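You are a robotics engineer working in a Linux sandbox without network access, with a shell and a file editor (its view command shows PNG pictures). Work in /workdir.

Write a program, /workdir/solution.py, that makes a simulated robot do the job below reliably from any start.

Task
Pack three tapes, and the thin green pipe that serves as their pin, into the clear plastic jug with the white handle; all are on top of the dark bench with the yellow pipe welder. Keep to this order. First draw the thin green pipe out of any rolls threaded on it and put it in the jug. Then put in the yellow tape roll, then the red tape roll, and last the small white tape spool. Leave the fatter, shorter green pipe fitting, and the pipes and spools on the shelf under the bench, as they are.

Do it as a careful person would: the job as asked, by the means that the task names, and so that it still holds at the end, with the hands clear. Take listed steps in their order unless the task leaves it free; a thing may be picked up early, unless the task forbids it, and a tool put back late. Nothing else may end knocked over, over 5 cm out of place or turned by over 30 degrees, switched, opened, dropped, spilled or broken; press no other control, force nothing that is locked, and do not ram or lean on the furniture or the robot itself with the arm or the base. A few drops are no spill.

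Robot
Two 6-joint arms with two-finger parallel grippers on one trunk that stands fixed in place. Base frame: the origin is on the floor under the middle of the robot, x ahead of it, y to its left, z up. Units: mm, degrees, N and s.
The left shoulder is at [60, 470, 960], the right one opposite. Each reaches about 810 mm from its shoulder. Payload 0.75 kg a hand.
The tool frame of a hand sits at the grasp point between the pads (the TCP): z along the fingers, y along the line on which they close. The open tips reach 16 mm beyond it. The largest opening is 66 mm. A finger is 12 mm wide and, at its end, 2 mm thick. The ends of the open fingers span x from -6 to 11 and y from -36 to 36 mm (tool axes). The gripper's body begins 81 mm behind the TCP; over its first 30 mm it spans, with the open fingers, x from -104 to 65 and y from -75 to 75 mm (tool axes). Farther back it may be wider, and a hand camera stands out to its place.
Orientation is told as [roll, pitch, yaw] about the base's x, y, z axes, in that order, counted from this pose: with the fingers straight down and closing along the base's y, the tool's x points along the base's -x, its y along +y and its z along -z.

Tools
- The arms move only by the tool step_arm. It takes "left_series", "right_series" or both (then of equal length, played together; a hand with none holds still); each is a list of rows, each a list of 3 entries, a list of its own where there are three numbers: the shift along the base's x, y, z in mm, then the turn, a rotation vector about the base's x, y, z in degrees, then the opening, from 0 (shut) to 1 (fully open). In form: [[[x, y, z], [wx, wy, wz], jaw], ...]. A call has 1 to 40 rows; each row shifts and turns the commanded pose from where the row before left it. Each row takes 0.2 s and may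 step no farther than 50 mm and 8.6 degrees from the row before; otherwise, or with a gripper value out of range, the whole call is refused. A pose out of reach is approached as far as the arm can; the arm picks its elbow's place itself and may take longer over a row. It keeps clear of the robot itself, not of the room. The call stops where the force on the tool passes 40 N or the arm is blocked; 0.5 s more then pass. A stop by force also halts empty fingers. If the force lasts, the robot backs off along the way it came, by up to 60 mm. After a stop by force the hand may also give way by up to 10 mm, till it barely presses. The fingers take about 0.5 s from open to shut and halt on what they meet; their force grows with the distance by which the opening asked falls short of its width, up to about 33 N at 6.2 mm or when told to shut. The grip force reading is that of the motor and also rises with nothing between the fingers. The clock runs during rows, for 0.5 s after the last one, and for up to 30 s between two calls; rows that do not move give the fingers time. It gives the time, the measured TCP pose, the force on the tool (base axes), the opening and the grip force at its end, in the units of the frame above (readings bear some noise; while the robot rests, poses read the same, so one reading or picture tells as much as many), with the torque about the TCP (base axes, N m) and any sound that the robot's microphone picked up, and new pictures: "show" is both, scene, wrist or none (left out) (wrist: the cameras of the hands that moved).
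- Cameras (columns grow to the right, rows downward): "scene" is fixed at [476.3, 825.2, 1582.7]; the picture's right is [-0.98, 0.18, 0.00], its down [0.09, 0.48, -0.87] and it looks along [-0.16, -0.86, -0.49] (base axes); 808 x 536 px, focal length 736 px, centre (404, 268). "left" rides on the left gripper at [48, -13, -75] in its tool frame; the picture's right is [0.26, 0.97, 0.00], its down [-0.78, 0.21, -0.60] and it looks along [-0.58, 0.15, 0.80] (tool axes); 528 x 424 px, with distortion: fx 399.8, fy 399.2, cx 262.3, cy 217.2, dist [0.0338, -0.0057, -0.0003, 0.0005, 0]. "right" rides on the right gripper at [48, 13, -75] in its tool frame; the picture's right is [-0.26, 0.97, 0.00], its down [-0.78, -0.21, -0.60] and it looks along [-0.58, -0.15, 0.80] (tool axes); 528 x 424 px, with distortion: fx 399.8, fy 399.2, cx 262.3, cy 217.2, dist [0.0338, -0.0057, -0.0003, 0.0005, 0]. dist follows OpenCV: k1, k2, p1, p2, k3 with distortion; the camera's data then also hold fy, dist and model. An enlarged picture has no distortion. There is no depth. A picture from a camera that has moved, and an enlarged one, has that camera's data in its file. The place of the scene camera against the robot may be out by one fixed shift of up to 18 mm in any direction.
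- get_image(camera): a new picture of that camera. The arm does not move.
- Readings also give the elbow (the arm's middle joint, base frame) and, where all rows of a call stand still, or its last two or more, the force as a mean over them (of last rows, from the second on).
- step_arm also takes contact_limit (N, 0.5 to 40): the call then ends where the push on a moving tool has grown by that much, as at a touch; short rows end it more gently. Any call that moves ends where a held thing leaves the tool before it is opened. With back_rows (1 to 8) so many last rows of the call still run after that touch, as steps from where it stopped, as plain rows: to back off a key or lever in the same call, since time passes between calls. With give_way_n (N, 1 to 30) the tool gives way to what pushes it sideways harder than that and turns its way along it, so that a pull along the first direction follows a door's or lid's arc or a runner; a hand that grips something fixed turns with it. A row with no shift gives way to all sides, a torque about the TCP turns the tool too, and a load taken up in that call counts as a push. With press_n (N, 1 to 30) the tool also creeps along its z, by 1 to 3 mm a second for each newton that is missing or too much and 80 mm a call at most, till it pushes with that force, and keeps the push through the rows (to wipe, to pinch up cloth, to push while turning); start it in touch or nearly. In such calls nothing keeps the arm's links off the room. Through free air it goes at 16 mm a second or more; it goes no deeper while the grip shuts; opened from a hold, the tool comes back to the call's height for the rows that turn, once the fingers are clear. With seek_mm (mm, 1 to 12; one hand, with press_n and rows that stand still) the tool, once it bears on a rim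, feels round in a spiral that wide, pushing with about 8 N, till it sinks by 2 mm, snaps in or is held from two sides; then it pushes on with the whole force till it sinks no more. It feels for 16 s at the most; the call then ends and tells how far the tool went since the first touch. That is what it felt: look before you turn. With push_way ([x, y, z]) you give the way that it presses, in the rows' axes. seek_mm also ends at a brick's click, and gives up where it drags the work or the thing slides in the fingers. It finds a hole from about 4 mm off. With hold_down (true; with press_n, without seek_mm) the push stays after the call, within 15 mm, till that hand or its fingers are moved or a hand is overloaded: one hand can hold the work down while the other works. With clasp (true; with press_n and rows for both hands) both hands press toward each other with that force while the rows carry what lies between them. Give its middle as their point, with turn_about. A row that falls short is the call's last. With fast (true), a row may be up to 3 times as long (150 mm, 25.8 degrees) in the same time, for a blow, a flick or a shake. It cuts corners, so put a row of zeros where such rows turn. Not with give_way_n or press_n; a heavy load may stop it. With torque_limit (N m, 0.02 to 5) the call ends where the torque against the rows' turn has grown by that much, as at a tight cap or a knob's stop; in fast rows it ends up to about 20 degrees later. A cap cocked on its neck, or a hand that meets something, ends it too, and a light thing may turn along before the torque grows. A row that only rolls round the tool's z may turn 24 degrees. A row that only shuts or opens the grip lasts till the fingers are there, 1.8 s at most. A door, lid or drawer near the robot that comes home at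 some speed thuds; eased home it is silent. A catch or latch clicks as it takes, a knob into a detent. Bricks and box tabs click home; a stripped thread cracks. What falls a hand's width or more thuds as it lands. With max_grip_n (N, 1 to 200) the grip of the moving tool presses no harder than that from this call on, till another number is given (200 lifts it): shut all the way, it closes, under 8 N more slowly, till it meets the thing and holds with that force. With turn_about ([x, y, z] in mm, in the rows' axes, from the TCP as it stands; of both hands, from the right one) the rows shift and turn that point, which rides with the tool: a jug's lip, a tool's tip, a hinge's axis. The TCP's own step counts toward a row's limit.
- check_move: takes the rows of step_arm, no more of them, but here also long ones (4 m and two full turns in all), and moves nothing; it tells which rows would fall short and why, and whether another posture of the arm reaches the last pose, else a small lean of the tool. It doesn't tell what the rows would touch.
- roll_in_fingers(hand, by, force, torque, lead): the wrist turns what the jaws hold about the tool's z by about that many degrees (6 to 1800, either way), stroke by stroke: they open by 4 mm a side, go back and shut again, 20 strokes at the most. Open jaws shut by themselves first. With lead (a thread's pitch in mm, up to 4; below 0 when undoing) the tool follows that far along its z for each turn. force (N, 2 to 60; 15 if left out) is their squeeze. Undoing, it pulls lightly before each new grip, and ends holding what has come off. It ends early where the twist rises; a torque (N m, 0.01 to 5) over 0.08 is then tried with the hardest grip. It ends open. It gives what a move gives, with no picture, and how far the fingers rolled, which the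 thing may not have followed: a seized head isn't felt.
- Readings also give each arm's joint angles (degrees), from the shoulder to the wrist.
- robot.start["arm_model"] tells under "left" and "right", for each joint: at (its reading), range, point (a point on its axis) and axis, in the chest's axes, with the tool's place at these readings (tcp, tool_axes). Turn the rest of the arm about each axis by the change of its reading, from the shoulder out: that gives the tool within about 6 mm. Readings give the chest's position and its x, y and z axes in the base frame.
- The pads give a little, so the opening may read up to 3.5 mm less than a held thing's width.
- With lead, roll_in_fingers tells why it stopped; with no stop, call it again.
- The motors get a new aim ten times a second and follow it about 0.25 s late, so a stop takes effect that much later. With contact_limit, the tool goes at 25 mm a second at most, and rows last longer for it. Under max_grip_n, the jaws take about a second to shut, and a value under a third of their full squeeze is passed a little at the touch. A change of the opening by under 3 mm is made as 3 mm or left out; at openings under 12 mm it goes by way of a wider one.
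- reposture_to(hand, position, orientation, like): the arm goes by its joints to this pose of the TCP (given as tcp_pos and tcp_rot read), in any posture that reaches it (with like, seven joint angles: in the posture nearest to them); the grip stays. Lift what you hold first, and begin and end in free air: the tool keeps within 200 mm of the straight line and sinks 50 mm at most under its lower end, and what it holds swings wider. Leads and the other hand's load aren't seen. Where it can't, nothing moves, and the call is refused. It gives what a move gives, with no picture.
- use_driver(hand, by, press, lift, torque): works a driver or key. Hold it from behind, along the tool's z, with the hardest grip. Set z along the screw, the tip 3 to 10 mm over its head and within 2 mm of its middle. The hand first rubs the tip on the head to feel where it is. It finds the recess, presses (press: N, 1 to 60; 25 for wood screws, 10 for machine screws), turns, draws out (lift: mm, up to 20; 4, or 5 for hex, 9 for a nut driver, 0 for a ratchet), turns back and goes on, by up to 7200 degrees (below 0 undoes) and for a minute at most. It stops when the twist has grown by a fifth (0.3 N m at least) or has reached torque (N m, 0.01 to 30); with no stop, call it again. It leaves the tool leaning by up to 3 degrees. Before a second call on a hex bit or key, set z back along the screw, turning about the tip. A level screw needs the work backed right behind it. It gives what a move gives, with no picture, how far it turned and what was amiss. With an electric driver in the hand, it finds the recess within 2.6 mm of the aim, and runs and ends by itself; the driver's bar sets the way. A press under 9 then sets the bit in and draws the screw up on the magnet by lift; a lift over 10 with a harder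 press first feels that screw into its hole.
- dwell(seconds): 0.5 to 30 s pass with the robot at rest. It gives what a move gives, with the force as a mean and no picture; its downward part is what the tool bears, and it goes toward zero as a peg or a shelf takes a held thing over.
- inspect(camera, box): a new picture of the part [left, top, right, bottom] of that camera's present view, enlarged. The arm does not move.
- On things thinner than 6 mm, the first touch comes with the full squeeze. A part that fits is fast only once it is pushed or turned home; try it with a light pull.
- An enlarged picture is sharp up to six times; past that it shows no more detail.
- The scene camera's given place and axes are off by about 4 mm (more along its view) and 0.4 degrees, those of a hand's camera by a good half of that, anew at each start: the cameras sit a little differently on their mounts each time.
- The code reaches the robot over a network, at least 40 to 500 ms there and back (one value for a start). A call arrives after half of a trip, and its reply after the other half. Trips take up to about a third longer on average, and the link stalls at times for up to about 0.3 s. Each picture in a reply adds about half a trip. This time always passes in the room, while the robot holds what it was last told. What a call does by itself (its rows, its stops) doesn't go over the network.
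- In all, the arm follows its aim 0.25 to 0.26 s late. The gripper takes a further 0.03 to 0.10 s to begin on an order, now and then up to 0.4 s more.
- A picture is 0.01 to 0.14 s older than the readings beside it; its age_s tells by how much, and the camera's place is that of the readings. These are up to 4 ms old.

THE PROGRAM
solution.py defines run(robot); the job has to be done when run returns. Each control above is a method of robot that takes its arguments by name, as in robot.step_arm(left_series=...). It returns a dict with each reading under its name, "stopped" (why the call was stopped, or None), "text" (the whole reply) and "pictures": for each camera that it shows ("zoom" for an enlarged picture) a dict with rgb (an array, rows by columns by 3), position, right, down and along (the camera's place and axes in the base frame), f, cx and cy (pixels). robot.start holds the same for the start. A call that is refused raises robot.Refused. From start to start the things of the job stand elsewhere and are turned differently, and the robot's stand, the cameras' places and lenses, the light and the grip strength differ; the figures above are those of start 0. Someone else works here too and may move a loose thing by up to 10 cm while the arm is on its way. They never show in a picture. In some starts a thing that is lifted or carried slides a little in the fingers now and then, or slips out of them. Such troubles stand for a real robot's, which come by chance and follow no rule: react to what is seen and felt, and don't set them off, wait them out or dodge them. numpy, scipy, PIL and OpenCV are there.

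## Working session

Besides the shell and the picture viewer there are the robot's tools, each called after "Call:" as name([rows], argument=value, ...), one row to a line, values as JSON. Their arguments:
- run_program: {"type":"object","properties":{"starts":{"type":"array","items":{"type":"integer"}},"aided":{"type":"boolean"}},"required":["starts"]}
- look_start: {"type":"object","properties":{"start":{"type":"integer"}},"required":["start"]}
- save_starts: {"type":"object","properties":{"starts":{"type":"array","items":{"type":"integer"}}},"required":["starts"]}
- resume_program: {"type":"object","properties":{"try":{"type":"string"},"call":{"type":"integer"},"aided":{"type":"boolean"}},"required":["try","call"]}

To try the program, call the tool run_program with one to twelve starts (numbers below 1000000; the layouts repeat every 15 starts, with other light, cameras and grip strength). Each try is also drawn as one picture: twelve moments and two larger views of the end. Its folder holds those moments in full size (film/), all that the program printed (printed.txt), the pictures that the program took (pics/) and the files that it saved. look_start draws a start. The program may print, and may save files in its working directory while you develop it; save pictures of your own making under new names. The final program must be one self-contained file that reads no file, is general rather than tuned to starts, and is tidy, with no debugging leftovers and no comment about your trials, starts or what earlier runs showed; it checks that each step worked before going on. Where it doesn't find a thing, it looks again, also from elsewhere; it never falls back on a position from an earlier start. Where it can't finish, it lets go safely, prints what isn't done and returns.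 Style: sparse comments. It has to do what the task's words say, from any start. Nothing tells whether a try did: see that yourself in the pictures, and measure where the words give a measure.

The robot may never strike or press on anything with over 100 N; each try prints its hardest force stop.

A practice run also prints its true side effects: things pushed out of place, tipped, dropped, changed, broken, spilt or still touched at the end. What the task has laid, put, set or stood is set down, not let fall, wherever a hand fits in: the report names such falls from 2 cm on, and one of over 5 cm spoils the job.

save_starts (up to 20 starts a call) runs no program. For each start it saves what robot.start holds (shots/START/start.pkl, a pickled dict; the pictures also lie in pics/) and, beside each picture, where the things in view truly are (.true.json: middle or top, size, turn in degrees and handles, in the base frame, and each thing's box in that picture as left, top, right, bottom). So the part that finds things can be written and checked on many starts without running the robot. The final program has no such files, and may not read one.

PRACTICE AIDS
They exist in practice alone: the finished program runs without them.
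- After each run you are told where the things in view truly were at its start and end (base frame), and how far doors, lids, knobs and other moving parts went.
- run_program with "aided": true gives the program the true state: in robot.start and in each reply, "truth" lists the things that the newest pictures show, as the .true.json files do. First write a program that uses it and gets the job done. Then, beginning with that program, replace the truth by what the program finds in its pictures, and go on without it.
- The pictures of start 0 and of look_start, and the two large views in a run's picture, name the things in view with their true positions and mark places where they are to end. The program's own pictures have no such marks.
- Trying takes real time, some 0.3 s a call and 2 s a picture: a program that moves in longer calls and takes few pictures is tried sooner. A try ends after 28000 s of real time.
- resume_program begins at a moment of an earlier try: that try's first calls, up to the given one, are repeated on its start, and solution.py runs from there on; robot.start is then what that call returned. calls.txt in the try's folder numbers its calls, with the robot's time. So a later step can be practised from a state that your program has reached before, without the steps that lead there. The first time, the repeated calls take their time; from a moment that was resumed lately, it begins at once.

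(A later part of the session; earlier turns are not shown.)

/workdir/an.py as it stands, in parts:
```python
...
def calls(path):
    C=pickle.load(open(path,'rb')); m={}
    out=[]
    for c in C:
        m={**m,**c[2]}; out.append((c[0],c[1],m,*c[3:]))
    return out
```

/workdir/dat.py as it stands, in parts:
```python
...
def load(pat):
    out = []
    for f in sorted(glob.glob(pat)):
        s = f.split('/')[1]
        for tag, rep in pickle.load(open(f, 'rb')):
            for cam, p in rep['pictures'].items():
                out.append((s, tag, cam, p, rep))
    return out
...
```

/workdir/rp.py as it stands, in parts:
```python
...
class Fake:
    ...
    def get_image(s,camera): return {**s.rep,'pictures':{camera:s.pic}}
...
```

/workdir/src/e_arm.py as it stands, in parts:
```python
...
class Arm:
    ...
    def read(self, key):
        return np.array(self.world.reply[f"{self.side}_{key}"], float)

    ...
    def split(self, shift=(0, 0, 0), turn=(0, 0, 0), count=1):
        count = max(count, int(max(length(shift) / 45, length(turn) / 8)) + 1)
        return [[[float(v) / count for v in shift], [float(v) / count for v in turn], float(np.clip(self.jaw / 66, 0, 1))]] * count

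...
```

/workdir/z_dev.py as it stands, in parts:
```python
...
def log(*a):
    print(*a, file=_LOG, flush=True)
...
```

```bash
cd /workdir; cat src/d_world.py
```

```text
class Belief:
    """A Kalman filter over the things' poses, the bench's height and the arms' errors. An arm's error is made of
    the offsets of its joints, a part that drifts with its posture, and the error of its camera's mount."""

    DRIFT = np.repeat([2.5, 0.6], 3)
    ARM = np.r_[1.1, 0.3, 0.3, 2.8, 1.2, 1.9, DRIFT, np.repeat([1.8, 0.3], 3)]

    def __init__(self):
        doubts = {"left": self.ARM, "right": self.ARM, "bench": [30], **{name: np.zeros(6) for name in SHAPES}}
        parts = np.split(np.eye(sum(map(len, doubts.values()))), np.cumsum([len(d) for d in doubts.values()]))
        self.part = dict(zip(doubts, parts))
        self.spread = np.diag(np.concatenate(list(doubts.values())) ** 2.0)
        self.state, self.pose = 860 * self.part["bench"][0], {}

    def blur(self, part, keep, doubt):
        fade = 1 - (1 - keep) * part.sum(0)
        self.state, self.spread = fade * self.state, np.outer(fade, fade) * self.spread + part.T @ np.diag(np.square(doubt)) @ part

    def doubt(self, H):
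        return np.sqrt(np.diag(H @ self.spread @ H.T))

    def weight(self, H, information):
        return np.linalg.solve(information @ H @ self.spread @ H.T + np.eye(len(H)), information)

    def surprise(self, H, information, residual):
        return residual @ self.weight(H, information) @ residual

    def update(self, H, information, residual):
        gain = self.spread @ H.T @ self.weight(H, information)
        change = gain @ residual
        self.state, self.spread = self.state + change, self.spread - gain @ H @ self.spread
        self.spread = (self.spread + self.spread.T) / 2
        for name, (p, R) in self.pose.items():
            shift, turn = np.split(self.part[name] @ change, 2)
            self.pose[name] = p + shift, rotation(turn) @ R


class World:
    """What the robot knows of the bench, and the looking that keeps it up to date."""

    def __init__(self, robot):
        self.robot, self.reply, self.belief = robot, robot.start, Belief()
        self.pose, self.lost, self.resting, self.packed = self.belief.pose, set(SHAPES), set(), []
        self.arms = {side: Arm(self, side) for side in ("left", "right")}
        self.back, self.first_eye, self.home = 0, {}, {}

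    @property
    def bench(self):
        return self.belief.part["bench"][0] @ self.belief.state

    def other(self, arm):
        return self.arms["left" if arm.side == "right" else "right"]

    def loose(self):
        """The things that are neither held nor packed."""
        return [name for name in SHAPES if name not in self.packed and not any(name in arm.load for arm in self.arms.values())]

    def call(self, tool, **options):
        before = {arm: arm.read("joint angles") for arm in self.arms.values()}
        reply = getattr(self.robot, tool)(**options)
        self.reply = {**self.reply, **reply}
        for arm, angles in before.items():
            keep = np.exp(-length(arm.read("joint angles") - angles) / 250)
            self.belief.blur(self.belief.part[arm.side][6:12], keep, np.sqrt(1 - keep ** 2) * Belief.DRIFT)
            arm.error = self.errors(arm, 0) @ self.belief.state
        return reply

    def errors(self, arm, mount):
        """How the hand's error, or with mount that of its camera, follows from the filter's state."""
        return np.hstack([arm.jacobian(), np.eye(6), mount * np.kron(np.eye(2), arm.reading()[1])]) @ self.belief.part[arm.side]

    def place(self, name, pose, mm, degrees):
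        self.pose[name] = pose
        self.belief.blur(self.belief.part[name], 0, np.repeat([mm, degrees], 3))
        self.resting.discard(name)

    def touch(self, names, mm, degrees):
        for name in names:
            self.belief.blur(self.belief.part[name], 1, np.repeat([mm, degrees], 3))
            self.resting.discard(name)

    def drop(self, arm):
        """What has left a hand is to be sought on the bench below it."""
        poses = {name: carried(*arm.pose(), hold) for name, hold in arm.load.items()}
        fall = min(p[2] - SHAPES[name].rest_height(R) for name, (p, R) in poses.items()) - self.bench
        for name, (p, R) in poses.items():
            self.place(name, (p - fall * UP, R), 10, 8)
        self.lost.update(poses)
        arm.load = {}

    def distance_to(self, name):
        p, R = self.pose[name]
        return lambda q: SHAPES[name].distance((q - p) @ R)

    def obstacles(self, arm):
        """Behind the things the bench is taken to be full of tools. The fitting sits on a stand."""
        other = self.other(arm)
        yield "bench", lambda q: q[..., 2] - self.bench - (SHAPES["jug"].height if "jug" in self.lost else 0)
        yield "tools", lambda q: length(np.maximum(q[..., ::2] * [-1, 1] + [self.back, -self.bench - 100], 0))
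        yield "arm", lambda q: other.whole_distance(q) - 8
        for name in self.loose():
            if name == "fitting" and name in self.pose:
                yield name, lambda q: cylinder_distance(q - self.pose["fitting"][0] + 88 * UP, 26, -26, 200)
            elif name in self.pose:
                yield name, self.distance_to(name)

    def middle(self):
        """The point on the bench around which things are sought."""
        return np.r_[self.home["yellow"][:2] + [-15, 200] if "yellow" in self.home else [430, 0], self.bench + 60]

    def front(self):
        """How near to the robot the bench is known to reach."""
        return min(self.home["yellow"][0], self.home["jug"][0] - 12)

    def spots(self, height):
        """Places along the bench, no nearer to its edge than the stack or the jug was found."""
        x, y = self.home["yellow"][:2]
        return np.stack(grid(np.arange(x, max(self.front(), x - 45) - 1, -15), y + np.arange(-60, 370, 20.0), [height]), -1)

    def view(self, arm):
        view = View(self.call("get_image", camera=arm.side)["pictures"][arm.side])
        self.aim(view, arm)
        for sign in (-1, 1):
            view.cover(placed(finger_points(arm.read("gripper_width"), sign, FINGER[:5, 0]), *arm.pose()))
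        return view

    def aim(self, view, arm):
        for each in self.arms.values():
            each.error = self.errors(each, 0) @ self.belief.state
        shift, turn = np.split(self.errors(arm, 1) @ self.belief.state, 2)
        view.correct(arm.reading()[0], shift, rotation(turn))

    def screens(self, arm, name):
        """What may hide parts of a thing from a hand's camera. Whatever a roll lies on hides the pipe as well."""
        for each in self.arms.values():
            self.pose.update({thing: carried(*each.pose(), hold) for thing, hold in each.load.items()})
        solid = [k for k in self.pose if k not in (name, "jug", *self.packed, *self.lost)]
        screens = [self.distance_to(k) for k in solid] + [lambda q: self.other(arm).whole_distance(q) - 3]
        for p, R in (self.pose[k] for k in solid if k in ORDER[1:] and k in self.loose() and name == "pipe"):
            if abs(R[2, 2]) > 0.95:
                screens.append(lambda q, p=p: cylinder_distance(q - p + 30 * UP, 28, -28, 60))
        return screens

    def sensitivity(self, arm, name):
        lever = np.eye(6)
        lever[:3, 3:] = np.radians(np.cross(np.eye(3), self.pose[name][0] - arm.reading()[0])).T
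        return self.belief.part[name] - lever @ self.errors(arm, 1)

    def evidence(self, arm, name, sighting):
        p, R = self.pose[name]
        return self.sensitivity(arm, name), sighting.information, np.r_[sighting.p - p, turn_of(sighting.R @ R.T)]

    def track(self, view, arm, name):
        """A sighting where the thing is thought to be, or None, and whether the picture shows that it is not there.
        A middling match shows neither."""
        shape, (p, R), screens = SHAPES[name], self.pose[name], self.screens(arm, name)
        doubt = self.belief.doubt(self.sensitivity(arm, name))
        spread, best = np.clip(doubt[:3].max(), 8 if name == "jug" else 4, 20), 0
        for start in (view.nearby(shape, p, R, screens, spread), p):
            sighting = view.fit(shape, start, R, screens, np.clip(doubt[3:5].max(), 4, 12))
            best = max(best, sighting.match)
            if (sighting.match > (0.48 if shape.colour == "white" or name in self.lost else 0.4)
                    and self.belief.surprise(*self.evidence(arm, name, sighting)) < 25):
                return sighting if sighting.enough else None, False
        return None, not 0.33 < best < 0.55 and view.in_view(shape, p, R, screens, 2 * spread) > 0.55

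    def pin(self, view, screens):
        """The pipe, if it is seen to run through a roll."""
        for name, offset in (("yellow", 10), ("red", 28), ("white", 47)):
            if name in self.loose() and name not in self.lost:
                p, R = self.pose[name]
                for start in (p + offset * R[:, 2], p - offset * R[:, 2]):
                    sighting = view.fit(SHAPES["pipe"], start, R, screens, 3, 9)
                    floor = sighting.p[2] - SHAPES["pipe"].rest_height(sighting.R) - min(self.bench, p[2] - 45)
                    if sighting.match > 0.48 and sighting.enough and length(np.cross(sighting.p - p, R[:, 2])) < 14 and floor > -12:
                        return sighting

    def search(self, view, name, near, radius, screens=()):
        """The most convincing sighting of a thing on the bench around a point, or in the jug there."""
        shape, found, inside = SHAPES[name], [], radius < SHAPES["jug"].radius
        places = np.stack(grid(*[np.arange(-radius, radius, 4.0)] * 2, [0]), -1)
        places = places[length(places) < radius] + np.r_[near[:2], self.bench]
        framed = (abs(view.project(places) - view.centre) < view.centre + 40 / view.pixel(places)[:, None]).all(1)
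        places = places[framed & (unit(view.eye - places)[:, 2] > 0.3) & within_span(places)]
        leeway = 10 + 2 * self.belief.doubt(self.belief.part["bench"])[0]
        for order, (axes, floors) in enumerate(shape.stances() if len(places) else ()):
            floors = [0, 20, 40, 60] if inside else floors
            for p, R in view.guesses(shape, axes, floors, places, 8 if name == "jug" else 3):
                sighting = view.fit(shape, p, R, screens, 10 if order else 3, 9)
                floor, slack = sighting.p[2] - shape.rest_height(sighting.R) - self.bench, leeway + 15 * view.pixel(p)
                near_enough = length((sighting.p - near)[:2]) < radius + 30 and -slack < floor < max(floors) + 20 * (order > 0) + slack
                if near_enough and self.convincing(view, name, sighting, order, inside):
                    found.append((sighting.evidence - 0.06 * order - 0.08 * length((p - near)[:2]) / radius, sighting))
            if any(each.evidence > 0.3 for _, each in found):
                break
        best = max(found, key=lambda pair: pair[0])[1] if found else None
        return self.swivelled(view, best, screens) if best and name == "jug" else best

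    def swivelled(self, view, sighting, screens):
        """The handle alone hardly tells how the jug is turned, so other turns about it are tried."""
        jug = SHAPES["jug"]
        turned = rotation(np.array([-21, -14, -7, 7, 14, 21])[:, None] * UP) @ sighting.R
        fits = [view.fit(jug, sighting.p + (sighting.R - R) @ jug.mark, R, screens, 3) for R in turned]
        return max([sighting, *fits], key=lambda each: each.evidence)

    def convincing(self, view, name, sighting, order, inside):
        """Many bright strips look like the spool's side, and the two green things look like each other."""
        if not within_span(sighting.p):
            return False
        end_on = abs(unit(view.eye - sighting.p) @ sighting.R[:, 2])
        if name == "white" and end_on < 0.4 or name == "pipe" and end_on > 0.88:
            return False
        twin = {"pipe": "fitting", "fitting": "pipe"}.get(name)
        ray = view.eye + np.linspace(0.6, 1.4, 41)[:, None] * (sighting.p - view.eye)
        if twin in self.pose and twin not in self.lost and self.distance_to(twin)(ray).min() < 10:
            return False
        if name == "jug":
            return sighting.match > 0.48 and sighting.shown > 0.45 and angle_between(sighting.R[:, 2], UP) < 9
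        return sighting.match > (0.4 if inside else 0.54) and sighting.shown > (0.6 if order or name == "fitting" else 0.28)

    def rest(self, name):
        """A thing that seems to stand flat on the bench, or on rolls, is taken to do so exactly."""
        (p, R), part = self.pose[name], self.belief.part[name]
        axis = R[:, 2] * np.sign(R[2, 2])
        H, information = np.vstack([part[2] - self.belief.part["bench"], part[3:5]]), np.diag([0.7, 3, 3])
        residuals = [np.r_[self.bench + floor + SHAPES[name].height / 2 - p[2], np.degrees(np.cross(axis, UP))[:2]]
                     for floor in SHAPES[name].floors]
        likely = [r for r in residuals if self.belief.surprise(H, information, r) < 14]
        if len(likely) == 1 and axis[2] > 0.97 and name != "fitting":
            self.belief.update(H, information, likely[0])
            self.resting.add(name)

    def beneath(self, name):
        p = self.pose[name][0]
        return [k for k in ORDER[1:] if k in self.loose() and k in self.pose and length((self.pose[k][0] - p)[:2]) < 25
                and self.pose[k][0][2] < p[2] - 8]

    def threaded(self):
        """The rolls that the pipe runs through, from the top one down."""
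        if "pipe" not in self.pose or "pipe" in self.packed:
            return []
        axis = placed(np.arange(-55, 56, 5)[:, None] * UP, *self.pose["pipe"])
        poses = {name: self.pose[name] for name in ORDER[1:] if name in self.pose}
        names = [name for name, (p, R) in poses.items() if cylinder_distance((axis - p) @ R, 27, -27, 12).min() < 0]
        return sorted(names, key=lambda name: -poses[name][0][2])

    def lose(self, name):
        """What lay under a thing or ran through it is in doubt with it."""
        self.lost.update([name, *self.beneath(name) * (name in ORDER[1:]), *["pipe"] * (name in self.threaded()[:1])])

    def suppose_beneath(self, name):
        """A roll that lies high is taken to hide those that come later and have not been seen."""
        p, R = self.pose[name]
        for later in ORDER[ORDER.index(name) + 1:]:
            p = p - 18 * UP
            if p[2] > self.bench and later in self.lost and abs(R[2, 2]) > 0.95:
                self.place(later, (p, np.eye(3)), 5, 3)

    def sight(self, view, arm, name, near):
        """Follows a known thing in a picture. Seeks it where it ought to show and does not, or where it is wanted.
        A doubtful find counts only once it has been followed from another viewpoint."""
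        if name in self.pose:
            sighting, gone = self.track(view, arm, name)
            if sighting:
                return sighting
            if gone and name not in self.lost and name != "fitting":
                self.lose(name)
                near = near or (self.pose[name][0], 135)
        screens = self.screens(arm, name)
        pinned = name == "pipe" and name in self.lost and self.pin(view, screens)
        sighting = pinned or near and self.search(view, name, *near, screens)
        if not sighting or name not in self.lost and sighting.evidence < 0.22:
            return None
        if name not in self.lost:
            self.lose(name)
        if name == "jug":
            doubtful = sighting.evidence < 0.36 and length(sighting.p - self.home.get(name, 0)) > 30
        else:
            doubtful = name in self.home and not pinned
        self.first_eye[name] = view.eye if doubtful else np.zeros(3)
        self.place(name, (sighting.p, sighting.R), 40, 15)
        return sighting

    def accept(self, name):
        self.lost.discard(name)
        self.first_eye.pop(name, None)
        self.back = max(self.back, self.pose[name][0][0] + {"jug": 65, "fitting": 0}.get(name, 100))
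        if name not in self.resting:
            self.rest(name)
        if name in ORDER[1:]:
            self.suppose_beneath(name)
        if name not in self.home or length(self.home[name] - self.pose[name][0]) < 15:
            self.home[name] = self.pose[name][0]

    def look(self, arm, **wanted):
        """Takes a picture with a hand's camera and returns the things seen. Wanted ones come with a point and a radius."""
        view, seen = self.view(arm), []
        for name in sorted(self.loose(), key=lambda name: name in self.lost):
            sighting = self.sight(view, arm, name, wanted.get(name))
            if sighting:
                self.belief.update(*self.evidence(arm, name, sighting))
                if length(view.eye - self.first_eye.get(name, 0)) > 60:
                    self.accept(name)
                else:
                    self.lost.add(name)
                self.aim(view, arm)
                seen.append(name)
        for name in arm.load:
            sighting = self.track_held(view, arm, name)
            if sighting.match > 0.5 and sighting.shown > 0.25:
                arm.load[name] = held(*arm.pose(), (sighting.p, sighting.R))
                seen.append(name)
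        return seen

    def check(self, arm):
        """Looks, with the other hand if that is aloft, whether something has been moved."""
        before, other = {name: self.pose[name][0] for name in self.loose() if name not in self.lost}, self.other(arm)
        seen = self.look(other if other.aloft() else arm, **{name: (before[name], 135) for name in {"jug"} & set(before)})
        for name, p in before.items():
            if name == "jug" and name in self.lost or name in seen and length(self.pose[name][0] - p) > 16:
                raise Setback(f"the {name} one has been moved")

    def track_held(self, view, arm, name):
        shape, screens = SHAPES[name], self.screens(arm, name)
        p, R = self.pose[name]
        return view.fit(shape, view.nearby(shape, p, R, screens, 4), R, screens, 10)

    def in_jug(self, name):
        p, R = self.pose["jug"]
        offset = (self.pose[name][0] - p) @ R
        return length(offset[:2]) < SHAPES["jug"].radius - 8 and offset[2] < SHAPES["jug"].height / 2 - 20

    def hint(self, name):
        """Where the scene camera seems to see a thing."""
        view = View(self.call("get_image", camera="scene")["pictures"]["scene"])
        sighting = self.search(view, name, self.middle(), 420)
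        return sighting.p if sighting else None
```

```bash
cd /workdir; cat > pl3.py <<'E'
import sys,pickle,re,numpy as np
from scipy.spatial.transform import Rotation
np.set_printoptions(precision=1,suppress=True,linewidth=220)
run='runs/'+sys.argv[1]; C=pickle.load(open(f'{run}/calls.pkl','rb')); L=open(f'{run}/log.txt').read().split('\n')
n=0; starts=[]
FD=np.diag([-1.,1,-1])
for l in L:
    m=re.match(r'\s+(\d+) ',l)
    if m: n=int(m[1])
    if l.startswith('pull'): starts.append((n,l))
n,l=starts[int(sys.argv[2]) if len(sys.argv)>2 else 0]
h=l.split()[2]; p=l.split()[1]; r0=C[n][2]
R=lambda r,s:Rotation.from_euler('xyz',r[s+'_tcp_rot'],degrees=True).as_matrix()@FD
print(l, r0[h+'_joint angles'], r0[p+'_joint angles'])
for k in range(n,n+14):
    tool,opt,r=C[k][:3]
    if tool!='step_arm': break
    s='left' if 'left_series' in opt else 'right'
    y=max([t for t in r.get('truth',[]) if t['name']=='insulating tape'],key=lambda t:t['centre'][2],default={})
    print(k,'H' if s==h else 'P','dq',np.array(r[h+'_joint angles'])-r0[h+'_joint angles'],'Mtool',(R(r,h).T@r[h+'_moment']).round(2).tolist(),'| dqP',np.array(r[p+'_joint angles'])-r0[p+'_joint angles'],y.get('tilt'))
print(y)
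E
python3 pl3.py 023_start110; python3 pl3.py 023_start112; python3 pl3.py 023_start113;  python3 pl3.py 023_start114
```

```text
pull right left ([ 434.4 -173.5  924.2] R(-38,66)) [68.5, 60.3, 0.0, 41.0, -67.0, 29.1, 69.1] [22.8, 14.8, 0.0, 95.7, 41.6, 60.3, -82.8]
56 P dq [0. 0. 0. 0. 0. 0. 0.] Mtool [0.06, 0.11, -0.33] | dqP [0. 0. 0. 0. 0. 0. 0.] 1
57 H dq [ 0.   0.   0.   0.2 -0.6 -0.2  0.4] Mtool [0.0, 0.25, -0.48] | dqP [-0.1  0.   0.   0.   0.   0.   0. ] 1
58 P dq [-0.2  0.   0.   0.   0.1  0.   0.2] Mtool [0.65, -0.17, -0.48] | dqP [ 0.1  0.   0.  -0.6 -0.5  0.3  0. ] 4
59 P dq [-0.2  0.1  0.  -0.1  0.1  0.1  0.2] Mtool [0.66, -0.17, -0.46] | dqP [ 0.1  0.   0.  -0.6 -0.7  0.4 -0.1] 5
60 P dq [-0.3  0.1  0.  -0.1  0.1  0.1  0.1] Mtool [0.69, -0.15, -0.46] | dqP [ 0.1  0.   0.  -0.7 -0.7  0.4 -0.1] 5
61 P dq [-0.3  0.1  0.  -0.1  0.1  0.1  0.1] Mtool [0.72, -0.05, -0.51] | dqP [ 0.1  0.   0.  -0.7 -0.7  0.5  0. ] 6
62 P dq [-0.3  0.1  0.  -0.1  0.1  0.1  0.2] Mtool [0.63, -0.03, -0.64] | dqP [ 0.   0.   0.  -0.8 -0.5  0.5 -0.1] 7
63 P dq [-0.4  0.1  0.  -0.1  0.1  0.1  0.2] Mtool [0.71, -0.01, -0.61] | dqP [-0.1 -0.1  0.  -0.8 -0.5  0.4  0.2] 8
64 P dq [-0.5  0.1  0.  -0.1  0.   0.1  0.2] Mtool [0.78, 0.01, -0.68] | dqP [-0.2 -0.1  0.  -0.9 -0.4  0.6  0.5] 9
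65 H dq [-0.5  0.1  0.   0.  -0.4  0.1  0.5] Mtool [0.52, 0.09, -0.69] | dqP [-0.2 -0.1  0.  -1.  -0.4  0.6  0.6] 10
66 P dq [-0.5  0.1  0.   0.  -0.4  0.1  0.5] Mtool [0.63, 0.01, -0.64] | dqP [-0.2 -0.2  0.  -1.1 -0.4  0.6  0.8] 10
67 P dq [-0.5  0.1  0.   0.  -0.5  0.1  0.5] Mtool [0.63, 0.08, -0.7] | dqP [-0.2 -0.2  0.  -1.1 -0.4  0.6  0.9] 10
68 P dq [ 0.1  0.3  0.  -0.1 -1.2  0.1  0.6] Mtool [-0.09, 0.08, -0.07] | dqP [ 0.  -5.3  0.  -5.1  0.1  3.9  4.2] 16
69 P dq [ 0.1  0.3  0.  -0.1 -1.2  0.1  0.6] Mtool [-0.03, 0.05, -0.02] | dqP [ 0.  -5.3  0.  -5.1  0.1  3.9  4.2] 16
{'name': 'insulating tape', 'centre': [433.0, -185.0, 908.0], 'size': [62.0, 62.0, 19.0], 'yaw': 88.0, 'tilt': 16, 'foot_top_z': [887.0, 929.0]}
pull right left ([ 493.1 -130.4  930.5] R(-44,58)) [57.6, 54.8, 0.0, 44.8, -25.7, 25.3, 28.6] [23.1, 25.9, 0.0, 84.3, 50.6, 58.5, -89.3]
29 P dq [0. 0. 0. 0. 0. 0. 0.] Mtool [0.26, -0.22, -0.23] | dqP [0. 0. 0. 0. 0. 0. 0.] 1
30 H dq [ 0.   0.   0.   0.3 -1.2 -0.4  1.7] Mtool [0.47, -0.23, -0.38] | dqP [ 0.   0.   0.   0.   0.   0.  -0.1] 1
31 P dq [ 0.   0.   0.   0.3 -1.1 -0.4  1.8] Mtool [0.1, 0.19, -0.42] | dqP [ 0.4  0.   0.  -0.7 -1.3  0.2  0.5] 2
32 P dq [ 0.   0.   0.   0.2 -1.1 -0.4  1.8] Mtool [0.24, -0.11, -0.46] | dqP [ 0.4  0.   0.  -0.8 -1.4  0.3  0.4] 3
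33 P dq [ 0.   0.   0.   0.2 -1.1 -0.4  1.8] Mtool [0.21, 0.02, -0.39] | dqP [ 0.3  0.   0.  -0.9 -1.3  0.6  0.1] 3
34 P dq [ 0.   0.   0.   0.2 -1.1 -0.4  1.8] Mtool [0.24, -0.05, -0.47] | dqP [ 0.2  0.   0.  -0.9 -0.9  0.8  0.2] 5
35 P dq [-0.1  0.   0.   0.2 -1.1 -0.4  1.8] Mtool [0.29, -0.06, -0.51] | dqP [ 0.1  0.   0.  -0.9 -0.5  0.4  0.1] 7
36 P dq [-0.1  0.1  0.   0.2 -1.1 -0.4  1.7] Mtool [0.19, -0.05, -0.47] | dqP [ 0.   0.   0.  -1.   0.   0.3  0.1] 10
37 P dq [-0.1  0.1  0.   0.1 -1.1 -0.4  1.7] Mtool [0.28, -0.14, -0.48] | dqP [-0.1 -0.1  0.  -1.   0.   0.4  0.3] 11
38 P dq [-0.2  0.1  0.   0.1 -1.1 -0.4  1.6] Mtool [0.25, -0.14, -0.47] | dqP [-0.1 -0.1  0.  -1.2 -0.1  0.5  0.4] 12
39 P dq [-0.2  0.1  0.   0.1 -1.2 -0.4  1.6] Mtool [0.26, -0.1, -0.49] | dqP [-0.1 -0.1  0.  -1.3 -0.2  0.6  0.7] 13
40 P dq [-0.2 -0.1  0.   0.1 -1.1 -0.4  1.5] Mtool [0.14, -0.34, 0.04] | dqP [-0.1 -0.1  0.  -2.8 -2.4  2.4  3.9] 14
41 H dq [-0.1  0.2  0.   0.3 -1.5 -0.8  3. ] Mtool [0.04, 0.33, -0.39] | dqP [ 0.   0.2  0.  -2.7 -2.9  2.4  3.5] 13
42 H dq [-0.2  0.2  0.   0.5 -1.7 -1.1  2.7] Mtool [-0.13, 0.29, -0.15] | dqP [-0.1  0.2  0.  -2.6 -2.5  2.3  3.3] 13
{'name': 'insulating tape', 'centre': [493.0, -141.0, 908.0], 'size': [62.0, 62.0, 19.0], 'yaw': 88.0, 'tilt': 13, 'foot_top_z': [889.0, 927.0]}
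pull right left ([ 375.3 -126.1  932.7] R(-14,66)) [74.8, 55.5, 0.0, 48.3, -71.1, 58.7, 91.5] [30.9, 19.5, 0.0, 88.5, 37.5, 72.8, -104.2]
31 P dq [0. 0. 0. 0. 0. 0. 0.] Mtool [0.18, -0.03, -0.31] | dqP [0. 0. 0. 0. 0. 0. 0.] 0
32 H dq [ 0.1  0.   0.   0.4 -0.8  0.   1. ] Mtool [-0.2, -0.1, -0.39] | dqP [0. 0. 0. 0. 0. 0. 0.] 0
33 P dq [ 0.1 -0.1  0.   0.4 -0.7 -0.1  1. ] Mtool [-0.2, -0.22, -0.37] | dqP [ 0.3  0.   0.  -0.6 -0.6  0.   0.3] 3
34 P dq [ 0.1 -0.1  0.   0.4 -0.7 -0.1  1. ] Mtool [-0.08, -0.19, -0.38] | dqP [ 0.3  0.   0.  -0.7 -0.7  0.   0.2] 4
35 P dq [ 0.1 -0.1  0.   0.4 -0.7 -0.1  1. ] Mtool [-0.05, -0.22, -0.35] | dqP [ 0.3  0.   0.  -0.8 -0.6  0.1  0. ] 5
36 P dq [ 0.1 -0.1  0.   0.5 -0.7 -0.1  1. ] Mtool [-0.04, -0.2, -0.36] | dqP [ 0.2  0.   0.  -0.8 -0.6  0.2  0.1] 6
37 P dq [ 0.1 -0.1  0.   0.5 -0.7 -0.1  1. ] Mtool [0.12, -0.17, -0.35] | dqP [ 0.2 -0.1  0.  -0.9 -0.6  0.3  0.3] 7
38 P dq [ 0.1 -0.2  0.   0.5 -0.7 -0.1  1. ] Mtool [0.2, -0.13, -0.35] | dqP [ 0.  -0.1  0.  -0.9 -0.3  0.3  0.4] 9
39 H dq [ 0.  -0.1  0.   0.3 -0.6 -0.1  0.6] Mtool [0.4, -0.2, -0.35] | dqP [ 0.  -0.2  0.  -0.9 -0.3  0.4  0.5] 10
40 P dq [ 0.  -0.1  0.   0.3 -0.6 -0.1  0.5] Mtool [0.25, 0.05, -0.44] | dqP [-0.1 -0.2  0.  -1.  -0.3  0.4  0.5] 10
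41 H dq [ 0.  -0.1  0.   0.1 -0.1  0.1  0.3] Mtool [0.25, -0.09, -0.41] | dqP [-0.1 -0.2  0.  -1.  -0.3  0.4  0.5] 11
42 P dq [ 0.  -0.1  0.   0.1 -0.1  0.1  0.4] Mtool [0.11, -0.03, -0.54] | dqP [-0.1 -0.3  0.  -1.1 -0.3  0.5  0.4] 12
43 H dq [ 0.   0.2  0.  -0.5  0.1  0.3  0.1] Mtool [0.6, -0.29, -0.42] | dqP [-0.1 -0.3  0.  -1.1 -0.3  0.5  0.4] 12
44 P dq [ 0.   0.2  0.  -0.6  0.2  0.3  0.1] Mtool [0.52, -0.25, -0.43] | dqP [-0.1 -0.3  0.  -1.2 -0.2  0.5  0.5] 12
{'name': 'insulating tape', 'centre': [391.0, -139.0, 909.0], 'size': [62.0, 62.0, 19.0], 'yaw': 89.0, 'tilt': 12, 'foot_top_z': [892.0, 925.0]}
pull right left ([ 378.  -130.2  934.9] R(-37,58)) [68.1, 43.6, 0.0, 66.5, -59.0, 31.4, 74.5] [27.6, 7.9, 0.0, 109.6, 56.4, 49.5, -92.5]
32 P dq [0. 0. 0. 0. 0. 0. 0.] Mtool [0.19, -0.08, -0.25] | dqP [0. 0. 0. 0. 0. 0. 0.] 0
33 H dq [-0.1  0.   0.  -0.1  0.7  0.2 -0.6] Mtool [0.6, -0.26, -0.31] | dqP [ 0.   0.1  0.  -0.1  0.   0.   0. ] 0
34 P dq [ 0.   0.   0.  -0.2  0.8  0.2 -0.6] Mtool [0.62, -0.18, -0.3] | dqP [ 0.   0.1  0.  -0.1 -0.1  0.   0. ] 1
35 P dq [ 0.   0.1  0.  -0.2  0.8  0.3 -0.6] Mtool [0.61, -0.22, -0.33] | dqP [ 0.   0.   0.  -0.3 -0.1  0.1  0. ] 1
36 P dq [ 0.   0.1  0.  -0.2  0.8  0.3 -0.6] Mtool [0.6, -0.2, -0.38] | dqP [ 0.1  0.   0.  -0.5 -0.3  0.1  0.3] 2
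37 P dq [ 0.   0.1  0.  -0.2  0.8  0.3 -0.6] Mtool [0.59, -0.17, -0.4] | dqP [ 0.1  0.   0.  -0.7 -0.4  0.1  0.2] 2
38 P dq [ 0.   0.1  0.  -0.2  0.8  0.3 -0.6] Mtool [0.49, -0.12, -0.43] | dqP [ 0.1 -0.1  0.  -0.9 -0.8  0.2  0.5] 3
39 P dq [ 0.   0.1  0.  -0.3  0.8  0.3 -0.6] Mtool [0.47, -0.13, -0.4] | dqP [ 0.  -0.1  0.  -1.  -0.8  0.4  0.2] 4
40 P dq [ 0.   0.1  0.  -0.3  0.8  0.3 -0.6] Mtool [0.44, -0.07, -0.5] | dqP [ 0.  -0.2  0.  -1.1 -0.9  0.5  0.4] 6
41 P dq [ 0.   0.1  0.  -0.3  0.8  0.3 -0.6] Mtool [0.55, -0.16, -0.39] | dqP [-0.1 -0.3  0.  -1.2 -0.7  0.5  0.4] 7
42 P dq [ 0.   0.1  0.  -0.3  0.8  0.3 -0.6] Mtool [0.56, -0.14, -0.43] | dqP [-0.1 -0.3  0.  -1.2 -0.7  0.3  1.1] 8
43 P dq [-0.2  0.1  0.  -0.3  0.9  0.4 -0.8] Mtool [0.41, -0.18, 0.03] | dqP [ 0.  -0.3  0.  -2.5 -3.1  1.8  3.7] 12
44 H dq [-0.1  0.1  0.   0.2 -0.6  0.1  1. ] Mtool [0.35, 0.02, -0.45] | dqP [ 0.  -0.3  0.  -2.4 -3.   1.8  3.2] 12
45 P dq [-0.1  0.1  0.   0.2 -0.8  0.2  1.2] Mtool [0.37, 0.03, -0.5] | dqP [-0.1 -0.3  0.  -2.4 -2.8  1.6  3.1] 12
{'name': 'insulating tape', 'centre': [392.0, -138.0, 908.0], 'size': [62.0, 62.0, 19.0], 'yaw': 90.0, 'tilt': 12, 'foot_top_z': [890.0, 926.0]}
```

```bash
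cd /workdir; cp solution.py tmp/sol_dev.py; cat > solution.py <<'E'
from PIL import Image
import numpy as np
def run(robot):
    a=robot.get_image(camera="left")["pictures"]["left"]["rgb"]; b=robot.get_image(camera="right")["pictures"]["right"]["rgb"]
    Image.fromarray(np.hstack([a,b])).save("both.png")
    s=robot.get_image(camera="scene")["pictures"]["scene"]
    d=np.array([440,-178,915])-np.array(s["position"]); u=s["cx"]+s["f"]*d@s["right"]/(d@s["along"]); v=s["cy"]+s["f"]*d@s["down"]/(d@s["along"])
    z=robot.inspect(camera="scene",box=[int(u-60),int(v-45),int(u+60),int(v+45)])["pictures"]["zoom"]["rgb"]
    Image.fromarray(z).save("zoom.png")
E
ls runs | tail -15; sed -n 60,70p runs/023_start110/calls.txt | cut -c1-150
```

```text
022_start66
022_start69
022_start77
023_start105
023_start106
023_start107
023_start108
023_start110
023_start111
023_start112
023_start113
023_start114
023_start115
023_start116
023_start117
60 76.0 s step_arm
61 77.0 s step_arm
62 78.0 s step_arm
63 78.9 s step_arm
64 79.9 s step_arm
65 80.9 s step_arm
66 81.8 s step_arm
67 82.8 s step_arm
68 84.8 s step_arm
69 86.0 s step_arm
70 86.9 s step_arm
```

Call:
resume_program(try="023_start110", call=67, aided=true)

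```text
start 110: the program ran to its end; ended at 84 s after 4 calls; force stops 0; side effects: nipple is still touched; insulating tape is still touched; picture: runs/024_start110/film.png
truly, at the start (base frame, mm): short water pipe middle [488.0, -140.0, 915.0], turned -90.0 degrees; plastic jug middle [461.0, 33.0, 935.0], turned 8.0 degrees; insulating tape middle [490.0, -140.0, 904.0], turned 90.0 degrees; insulating tape middle [490.0, -140.0, 885.0], turned 90.0 degrees; thread tape middle [488.0, -140.0, 868.0], turned 90.0 degrees; pipe socket fitting middle [538.0, -300.0, 908.0], turned -90.0 degrees
truly, at the end (base frame, mm): short water pipe middle [443.0, -178.0, 920.0], turned -95.0 degrees; plastic jug middle [479.0, 19.0, 935.0], turned 2.0 degrees; insulating tape middle [438.0, -181.0, 908.0], turned 88.0 degrees; insulating tape middle [448.0, -176.0, 890.0], turned 87.0 degrees; thread tape middle [447.0, -174.0, 872.0], turned 86.0 degrees; pipe socket fitting middle [538.0, -300.0, 908.0], turned -90.0 degrees; pipe welder middle [658.0, -50.0, 906.0], turned -90.0 degrees
truly, parts that move: pipe welder switch turns from 0 (shut) to 50 (open) degrees: -0 at the start, -0 to -0 on the way, -0 at the end
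```

View /workdir/runs/024_start110/both.png

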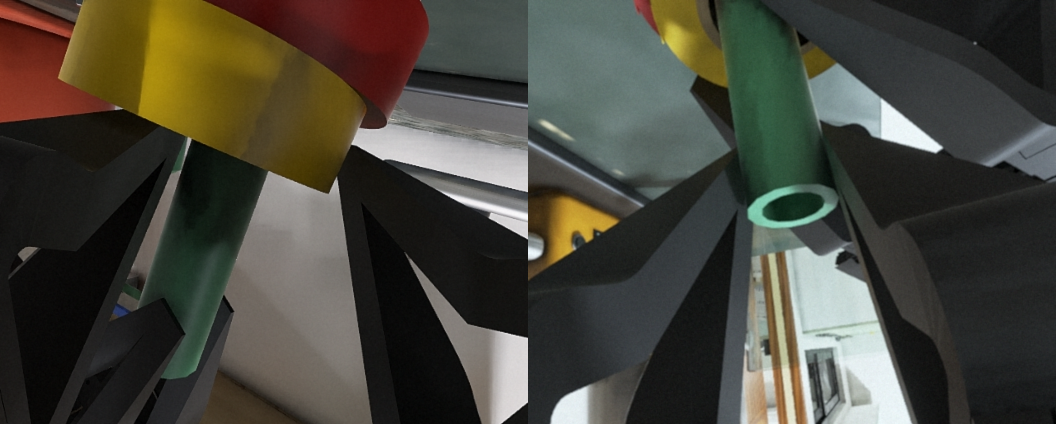

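View /workdir/runs/024_start110/zoom.png

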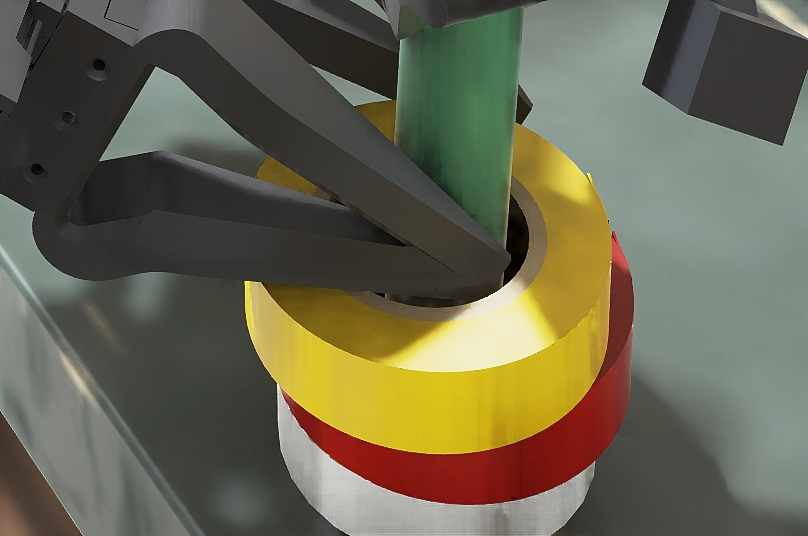

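```bash
cd /workdir; cp tmp/sol_dev.py solution.py; cat tmp/fk.py; python3 tmp/fk.py 023; grep -n "draw_pipe" runs/023_start110/log.txt
```

```text
import sys,glob,re,pickle,numpy as np
from scipy.spatial.transform import Rotation
np.set_printoptions(precision=1,suppress=True,linewidth=220)
FD=np.diag([-1.,1,-1])
def tr(r):
    d={}
    for t in r.get('truth',[]):
        d.setdefault(t['name'],[]).append(np.array(t['centre'],float))
    return d
for run in sorted(sum([glob.glob(f'runs/{a}*') for a in sys.argv[1:]],[])):
    try: C=pickle.load(open(f'{run}/calls.pkl','rb')); L=open(f'{run}/log.txt').read().split('\n')
    except Exception: continue
    n=0; starts=[]
    for l in L:
        m=re.match(r'\s+(\d+) ',l)
        if m: n=int(m[1])
        if l.startswith('pull'): starts.append((n,l))
    for n,l in starts[:1]:
        h=l.split()[2]; p='left' if h=='right' else 'right'
        r0=C[n][2]; R=Rotation.from_euler('xyz',r0[h+'_tcp_rot'],degrees=True).as_matrix()@FD
        fw=R[:,2]*[1,1,0]; fw/=np.linalg.norm(fw); B=np.array([fw,R[:,1],[0,0,1]])
        k=n+1; Ms=[]; zs=[]
        while k<len(C) and C[k][0]=='step_arm' and C[k][2][p+'_tcp_pos'][2]<r0[p+'_tcp_pos'][2]+70:
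            Ms.append(fw@C[k][2][h+'_moment']); k+=1
        r1=C[k][2] if C[k][0]=="step_arm" else C[k-1][2]
        R1=Rotation.from_euler('xyz',r1[h+'_tcp_rot'],degrees=True).as_matrix()@FD
        P=C[n][3]
        before={}
        for j in range(n,n-14,-1):
            for a,b in tr(C[j][2]).items(): before.setdefault(a,b)
        after={}
        for j in range(k,min(k+25,len(C))):
            for a,b in tr(C[j][2]).items():
                if a!='insulating tape' or len(b)==2: after.setdefault(a,b)
        f=lambda d:[B[:2]@x for x in sorted(d.get('insulating tape',[]),key=lambda x:-x[2])+d.get('thread tape',[])]
        c=B[:2]@P['pipe'][0]
        o=before.get('short water pipe',[P['pipe'][0]])[0]; o=B[:2]@o
        print(run[5:],h[0],'y-p',B[:2]@P['yellow'][0]-c,'steps',k-n,'hand moved',B@(np.array(r1[h+'_tcp_pos'])-r0[h+'_tcp_pos']),'roll %.1f'%(fw@Rotation.from_matrix(R1@R.T).as_rotvec(degrees=True)),'M %.2f'%np.mean(Ms[-3:]) if Ms else '','Fz',round(r1[h+'_wrist_force'][2]),'after',*[(x-o).round() for x in f(after)])
023_start105 l y-p [1.5 0.9] steps 9 hand moved [-0.2 -0.3 -0.3] roll -0.0 M -0.09 Fz 18 after [2. 4.] [2. 4.]
023_start106 l y-p [1.1 0.6] steps 12 hand moved [ 0.  -0.2  0. ] roll 0.2 M -0.15 Fz 16 after [2. 8.] [2. 8.] [1. 7.]
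023_start107 l y-p [1.9 1.3] steps 9 hand moved [-0.2 -0.4 -0.2] roll 0.1 M -0.01 Fz 19 after [3. 3.] [3. 5.] [1. 6.]
023_start108 l y-p [1.4 0.5] steps 10 hand moved [ 1.6  4.  -0.9] roll 1.0 M 0.09 Fz 18 after [2. 2.] [2. 2.] [2. 1.]
023_start110 l y-p [ 1.7 -0.1] steps 12 hand moved [ 0.5 -0.  -0.6] roll 0.6 M -0.84 Fz -2 after [-1. -6.] [3. 8.] [2. 8.]
023_start111 l y-p [ 2.1 -0.2] steps 10 hand moved [-0.1 -0.9 -0.1] roll 0.2 M -0.15 Fz 19 after [4. 3.] [4. 3.] [2. 3.]
023_start112 l y-p [1.4 0.9] steps 25 hand moved [-402.2  160.2  206.8] roll -2.0 M 0.04 Fz -9 after [-18.  -5.] [-13.  -4.] [-14.   1.]
023_start113 l y-p [2.  0.3] steps 21 hand moved [-205.7  295.5  207.3] roll 18.8 M -0.06 Fz 10 after [-8. -9.] [-4. -9.] [-8. -4.]
023_start114 l y-p [0.5 0.8] steps 28 hand moved [-0.4  4.2 -1.1] roll -0.2 M -0.14 Fz 1 after [1. 6.] [ 3. 13.] [ 3. 18.]
023_start115 l y-p [0.3 2.5] steps 11 hand moved [-0.   0.2 -0.2] roll 0.3 M 0.14 Fz 17 after [-0.  7.] [-0.  8.] [-0.  7.]
023_start116 l y-p [0.2 2.3] steps 10 hand moved [-0.6  1.5 -0.2] roll 0.0 M 0.33 Fz 18 after [-3.  7.] [-3.  8.] [-3.  8.]
023_start117 l y-p [0.6 1.7] steps 9 hand moved [ 0.5 -0.1 -0.2] roll -0.1 M 0.12 Fz 19 after [-1.  3.] [-1.  3.] [-2.  1.]
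81:draw_pipe right left
163:SETBACK in draw_pipe the right hand lost what it held
214:draw_pipe right left
365:SETBACK in draw_pipe the pull was stopped again and again
401:draw_pipe right left
528:SETBACK in draw_pipe the right hand lost what it held
560:draw_pipe right left
```

```bash
cd /workdir; awk '/^draw_pipe/{f=1} f{print} /^pull/{if(f)exit}' runs/023_start110/log.txt | cut -c1-220
```

```text
draw_pipe right left
make_room left (([ 430.6 -169.2  923.4] R(-37,65))) [435.8 -34.6 923.7]
watch right [435.8 -34.6 923.7] 0 (([ 430.6 -169.2  923.4] R(-37,65)) ([ 430.6 -169.2 1013.4] R(-38,66)))
travel right [ 398.9 -228.  1124.2] R(79,14) jaw=66
    29 r 40.0 10 [-32.1 -47.5 104.6] -> [ 407.7 -234.1 1128.9] [  4.  -16.6  74.9] F [-16.  -7. -12.] w 66.0 
settle right [ 398.9 -228.  1124.2] R(79,14) 6 2
    30 r 40.8 1 [-17.2   1.1  10.2] -> [ 396.3 -231.5 1132.3] [  3.  -16.4  77.9] F [16.  8. 11.] w 66.0 
approach left (yellow pipe) fork_choices
travel left [ 398.  -144.2  955.3] R(-37,65) jaw=44
    31 l 45.0 16 [  29.3 -228.6  -83. ] -> [ 345.6  -19.2 1046.9] [ 20.7 -62.5 -50.8] F [ 1. -3.  5.] w 44.0 
    32 l 46.3 3 [-19.1 -54.4  -4.9] -> [ 324.   -72.4 1034.9] [ 15.2 -67.4 -53.8] F [-6. 16. -0.] w 44.0 
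check left
    33 get_image {'camera': 'right'} P437,-176,915/0 J461,33,935/0 T439,-176,904/0 T439,-176,885/0 W437,-176,868/0
     saw j436,26,929/0 y436,-177,900/0 p434,-175,909/0 lost f b855 err [ 0.1  3.1 -7.8 -3.7 -2.5  0.7]
    34 l 48.6 5 [ 63.2 -50.1 -56.9] -> [ 386.9 -123.8  976.3] [ 15.2 -67.1 -53.8] F [-8. 18.  1.] w 44.0 
    35 l 49.6 2 [ 27.  -13.  -24.1] -> [ 411.  -140.   974.8] [ 22.1 -68.1 -61.4] F [-12.  16.  11.] w 44.0 
settle left [ 398.  -144.2  955.3] R(-37,65) 6 2
    36 l 50.7 3 [-20.8 -14.5 -15.8] -> [ 390.7 -156.4  970. ] [ 21.9 -67.7 -63.3] F [-9. 14. 14.] w 44.0 
    37 l 51.7 2 [  4.7   9.2 -20.1] -> [ 389.  -156.2  967.8] [ 24.9 -67.3 -66.6] F [ -1. -16.  23.] w 44.0 
check left
    38 get_image {'camera': 'right'} P437,-176,915/0 J477,14,945/10 T439,-176,904/0 T439,-176,885/0 W437,-176,868/0
     saw y436,-177,900/0 p434,-175,910/0 lost f b855 err [-0.1  3.2 -8.  -3.6 -2.5  0.7]
    39 get_image {'camera': 'left'} P437,-176,915/0 J478,14,946/11 T439,-176,904/0 T439,-176,885/0 W437,-176,868/0
     saw p435,-177,910/0 lost f b855 err [18.4 19.1 -7.  -2.7  6.2  5.8]
settle left [ 417.2 -160.5  938.5] R(-37,65) 2.5 3
    40 l 55.1 4 [ 10.9 -26.3 -13.4] -> [ 410.  -170.8  927.8] [ -0.7 -67.4 -38.5] F [-9. 19. 13.] w 44.0 
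    41 l 56.2 3 [-13.7 -10.8  43.3] -> [ 399.9 -177.3  930.6] [ 16.4 -66.9 -58. ] F [ 4. -7. -2.] w 43.9 
    42 l 57.2 2 [-0.9 -1.3 15.1] -> [ 397.7 -178.6  931.1] [ 18.2 -66.5 -60.2] F [ 1.  2. -6.] w 43.9 
    43 get_image {'camera': 'left'} P437,-181,915/1 J479,19,935/0 T430,-185,904/0 T438,-181,885/0 W436,-181,868/0
     saw p436,-179,910/0 r426,-177,881/0 lost f b855 err [18.7 21.7 -6.2 -2.7  6.4  5.4]
    44 l 59.0 3 [ 13.7  -8.6 -19.9] -> [ 406.1 -189.4  938.8] [ 18.  -68.6 -59.8] F [-8. 23.  5.] w 44.0 
settle left [ 433.9 -173.6  923.8] R(-37,65) 2 2
    45 l 60.0 2 [ 8.8 -5.  -8.5] -> [ 416.1 -194.1  931.1] [ 16.9 -68.5 -58.3] F [-8. 25.  5.] w 44.0 
 => approach None
bear left [-0. -0. -8.] ([ 434.4 -173.5  924.2] R(-38,66))
    46 l 61.0 2 [ -1.8   4.8 -31.4] -> [ 417.  -193.   926.2] [ 15.6 -68.1 -56.5] F [ 2. -8. 11.] w 44.0 
pick right pipe pull_choices (arm)
approach right (pipe) pull_choices (arm)
travel right [ 437.2 -205.8 1008.5] R(90,34) jaw=38
    47 r 63.3 8 [  46.1   -2.7 -111.2] -> [ 436.9 -238.4 1031.6] [  4.5 -38.8  86.8] F [ 2. -1.  5.] w 38.0 
    48 r 64.2 2 [ -1.7  32.1 -16. ] -> [ 434.7 -204.8 1015.7] [  3.8 -38.5  87.4] F [-0. -1.  5.] w 38.0 
settle right [ 437.2 -205.8 1008.5] R(90,34) 6 2
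    49 r 65.0 1 [11.2 -3.5 27.3] -> [ 445.3 -206.1 1022.6] [  1.8 -38.9  86.9] F [-2. -0. -7.] w 38.0 
    50 get_image {'camera': 'right'} P436,-181,915/1 J479,19,935/0 T430,-185,905/1 T438,-181,886/1 W436,-181,868/1
     saw p436,-180,911/0 lost fj b855 err [ -4.8   2.5 -11.8  -3.9  -1.7   1.9]
settle right [ 436.9 -193.3  983.6] R(90,34) 2.5 3
    51 r 67.8 3 [ -8.   11.2 -49.9] -> [ 438.7 -198.1  993.9] [  2.9 -38.4  86. ] F [4. 0. 6.] w 38.0 
    52 r 68.5 1 [8.8 4.3 8.1] -> [ 444.4 -194.8  994.9] [  2.4 -38.8  86.3] F [-15.  -6.  -2.] w 38.0 
    53 get_image {'camera': 'right'} P436,-181,915/1 J479,19,935/0 T430,-185,905/1 T438,-181,886/1 W436,-181,868/1
     saw p436,-180,911/0 lost fj b855 err [ -5.6   2.7 -11.9  -3.8  -1.8   2.2]
    54 r 70.0 2 [ -7.3   2.6 -17.7] -> [ 440.9 -191.7  983.9] [  2.6 -38.5  86.2] F [4. 0. 6.] w 38.0 
settle right [ 436.6 -182.5  962.4] R(90,34) 2 2
    55 r 70.9 2 [ 1.4  6.5 -9.8] -> [ 441.8 -185.4  974. ] [  2.6 -38.4  86.2] F [3. 0. 6.] w 38.0 
 => approach None
    56 r 72.1 2 [0. 0. 0.] -> [ 441.8 -185.1  973.5] [  2.7 -38.5  86.2] F [ 0. -2.  6.] w 18.6 
pull right left ([ 434.4 -173.5  924.2] R(-38,66))
```

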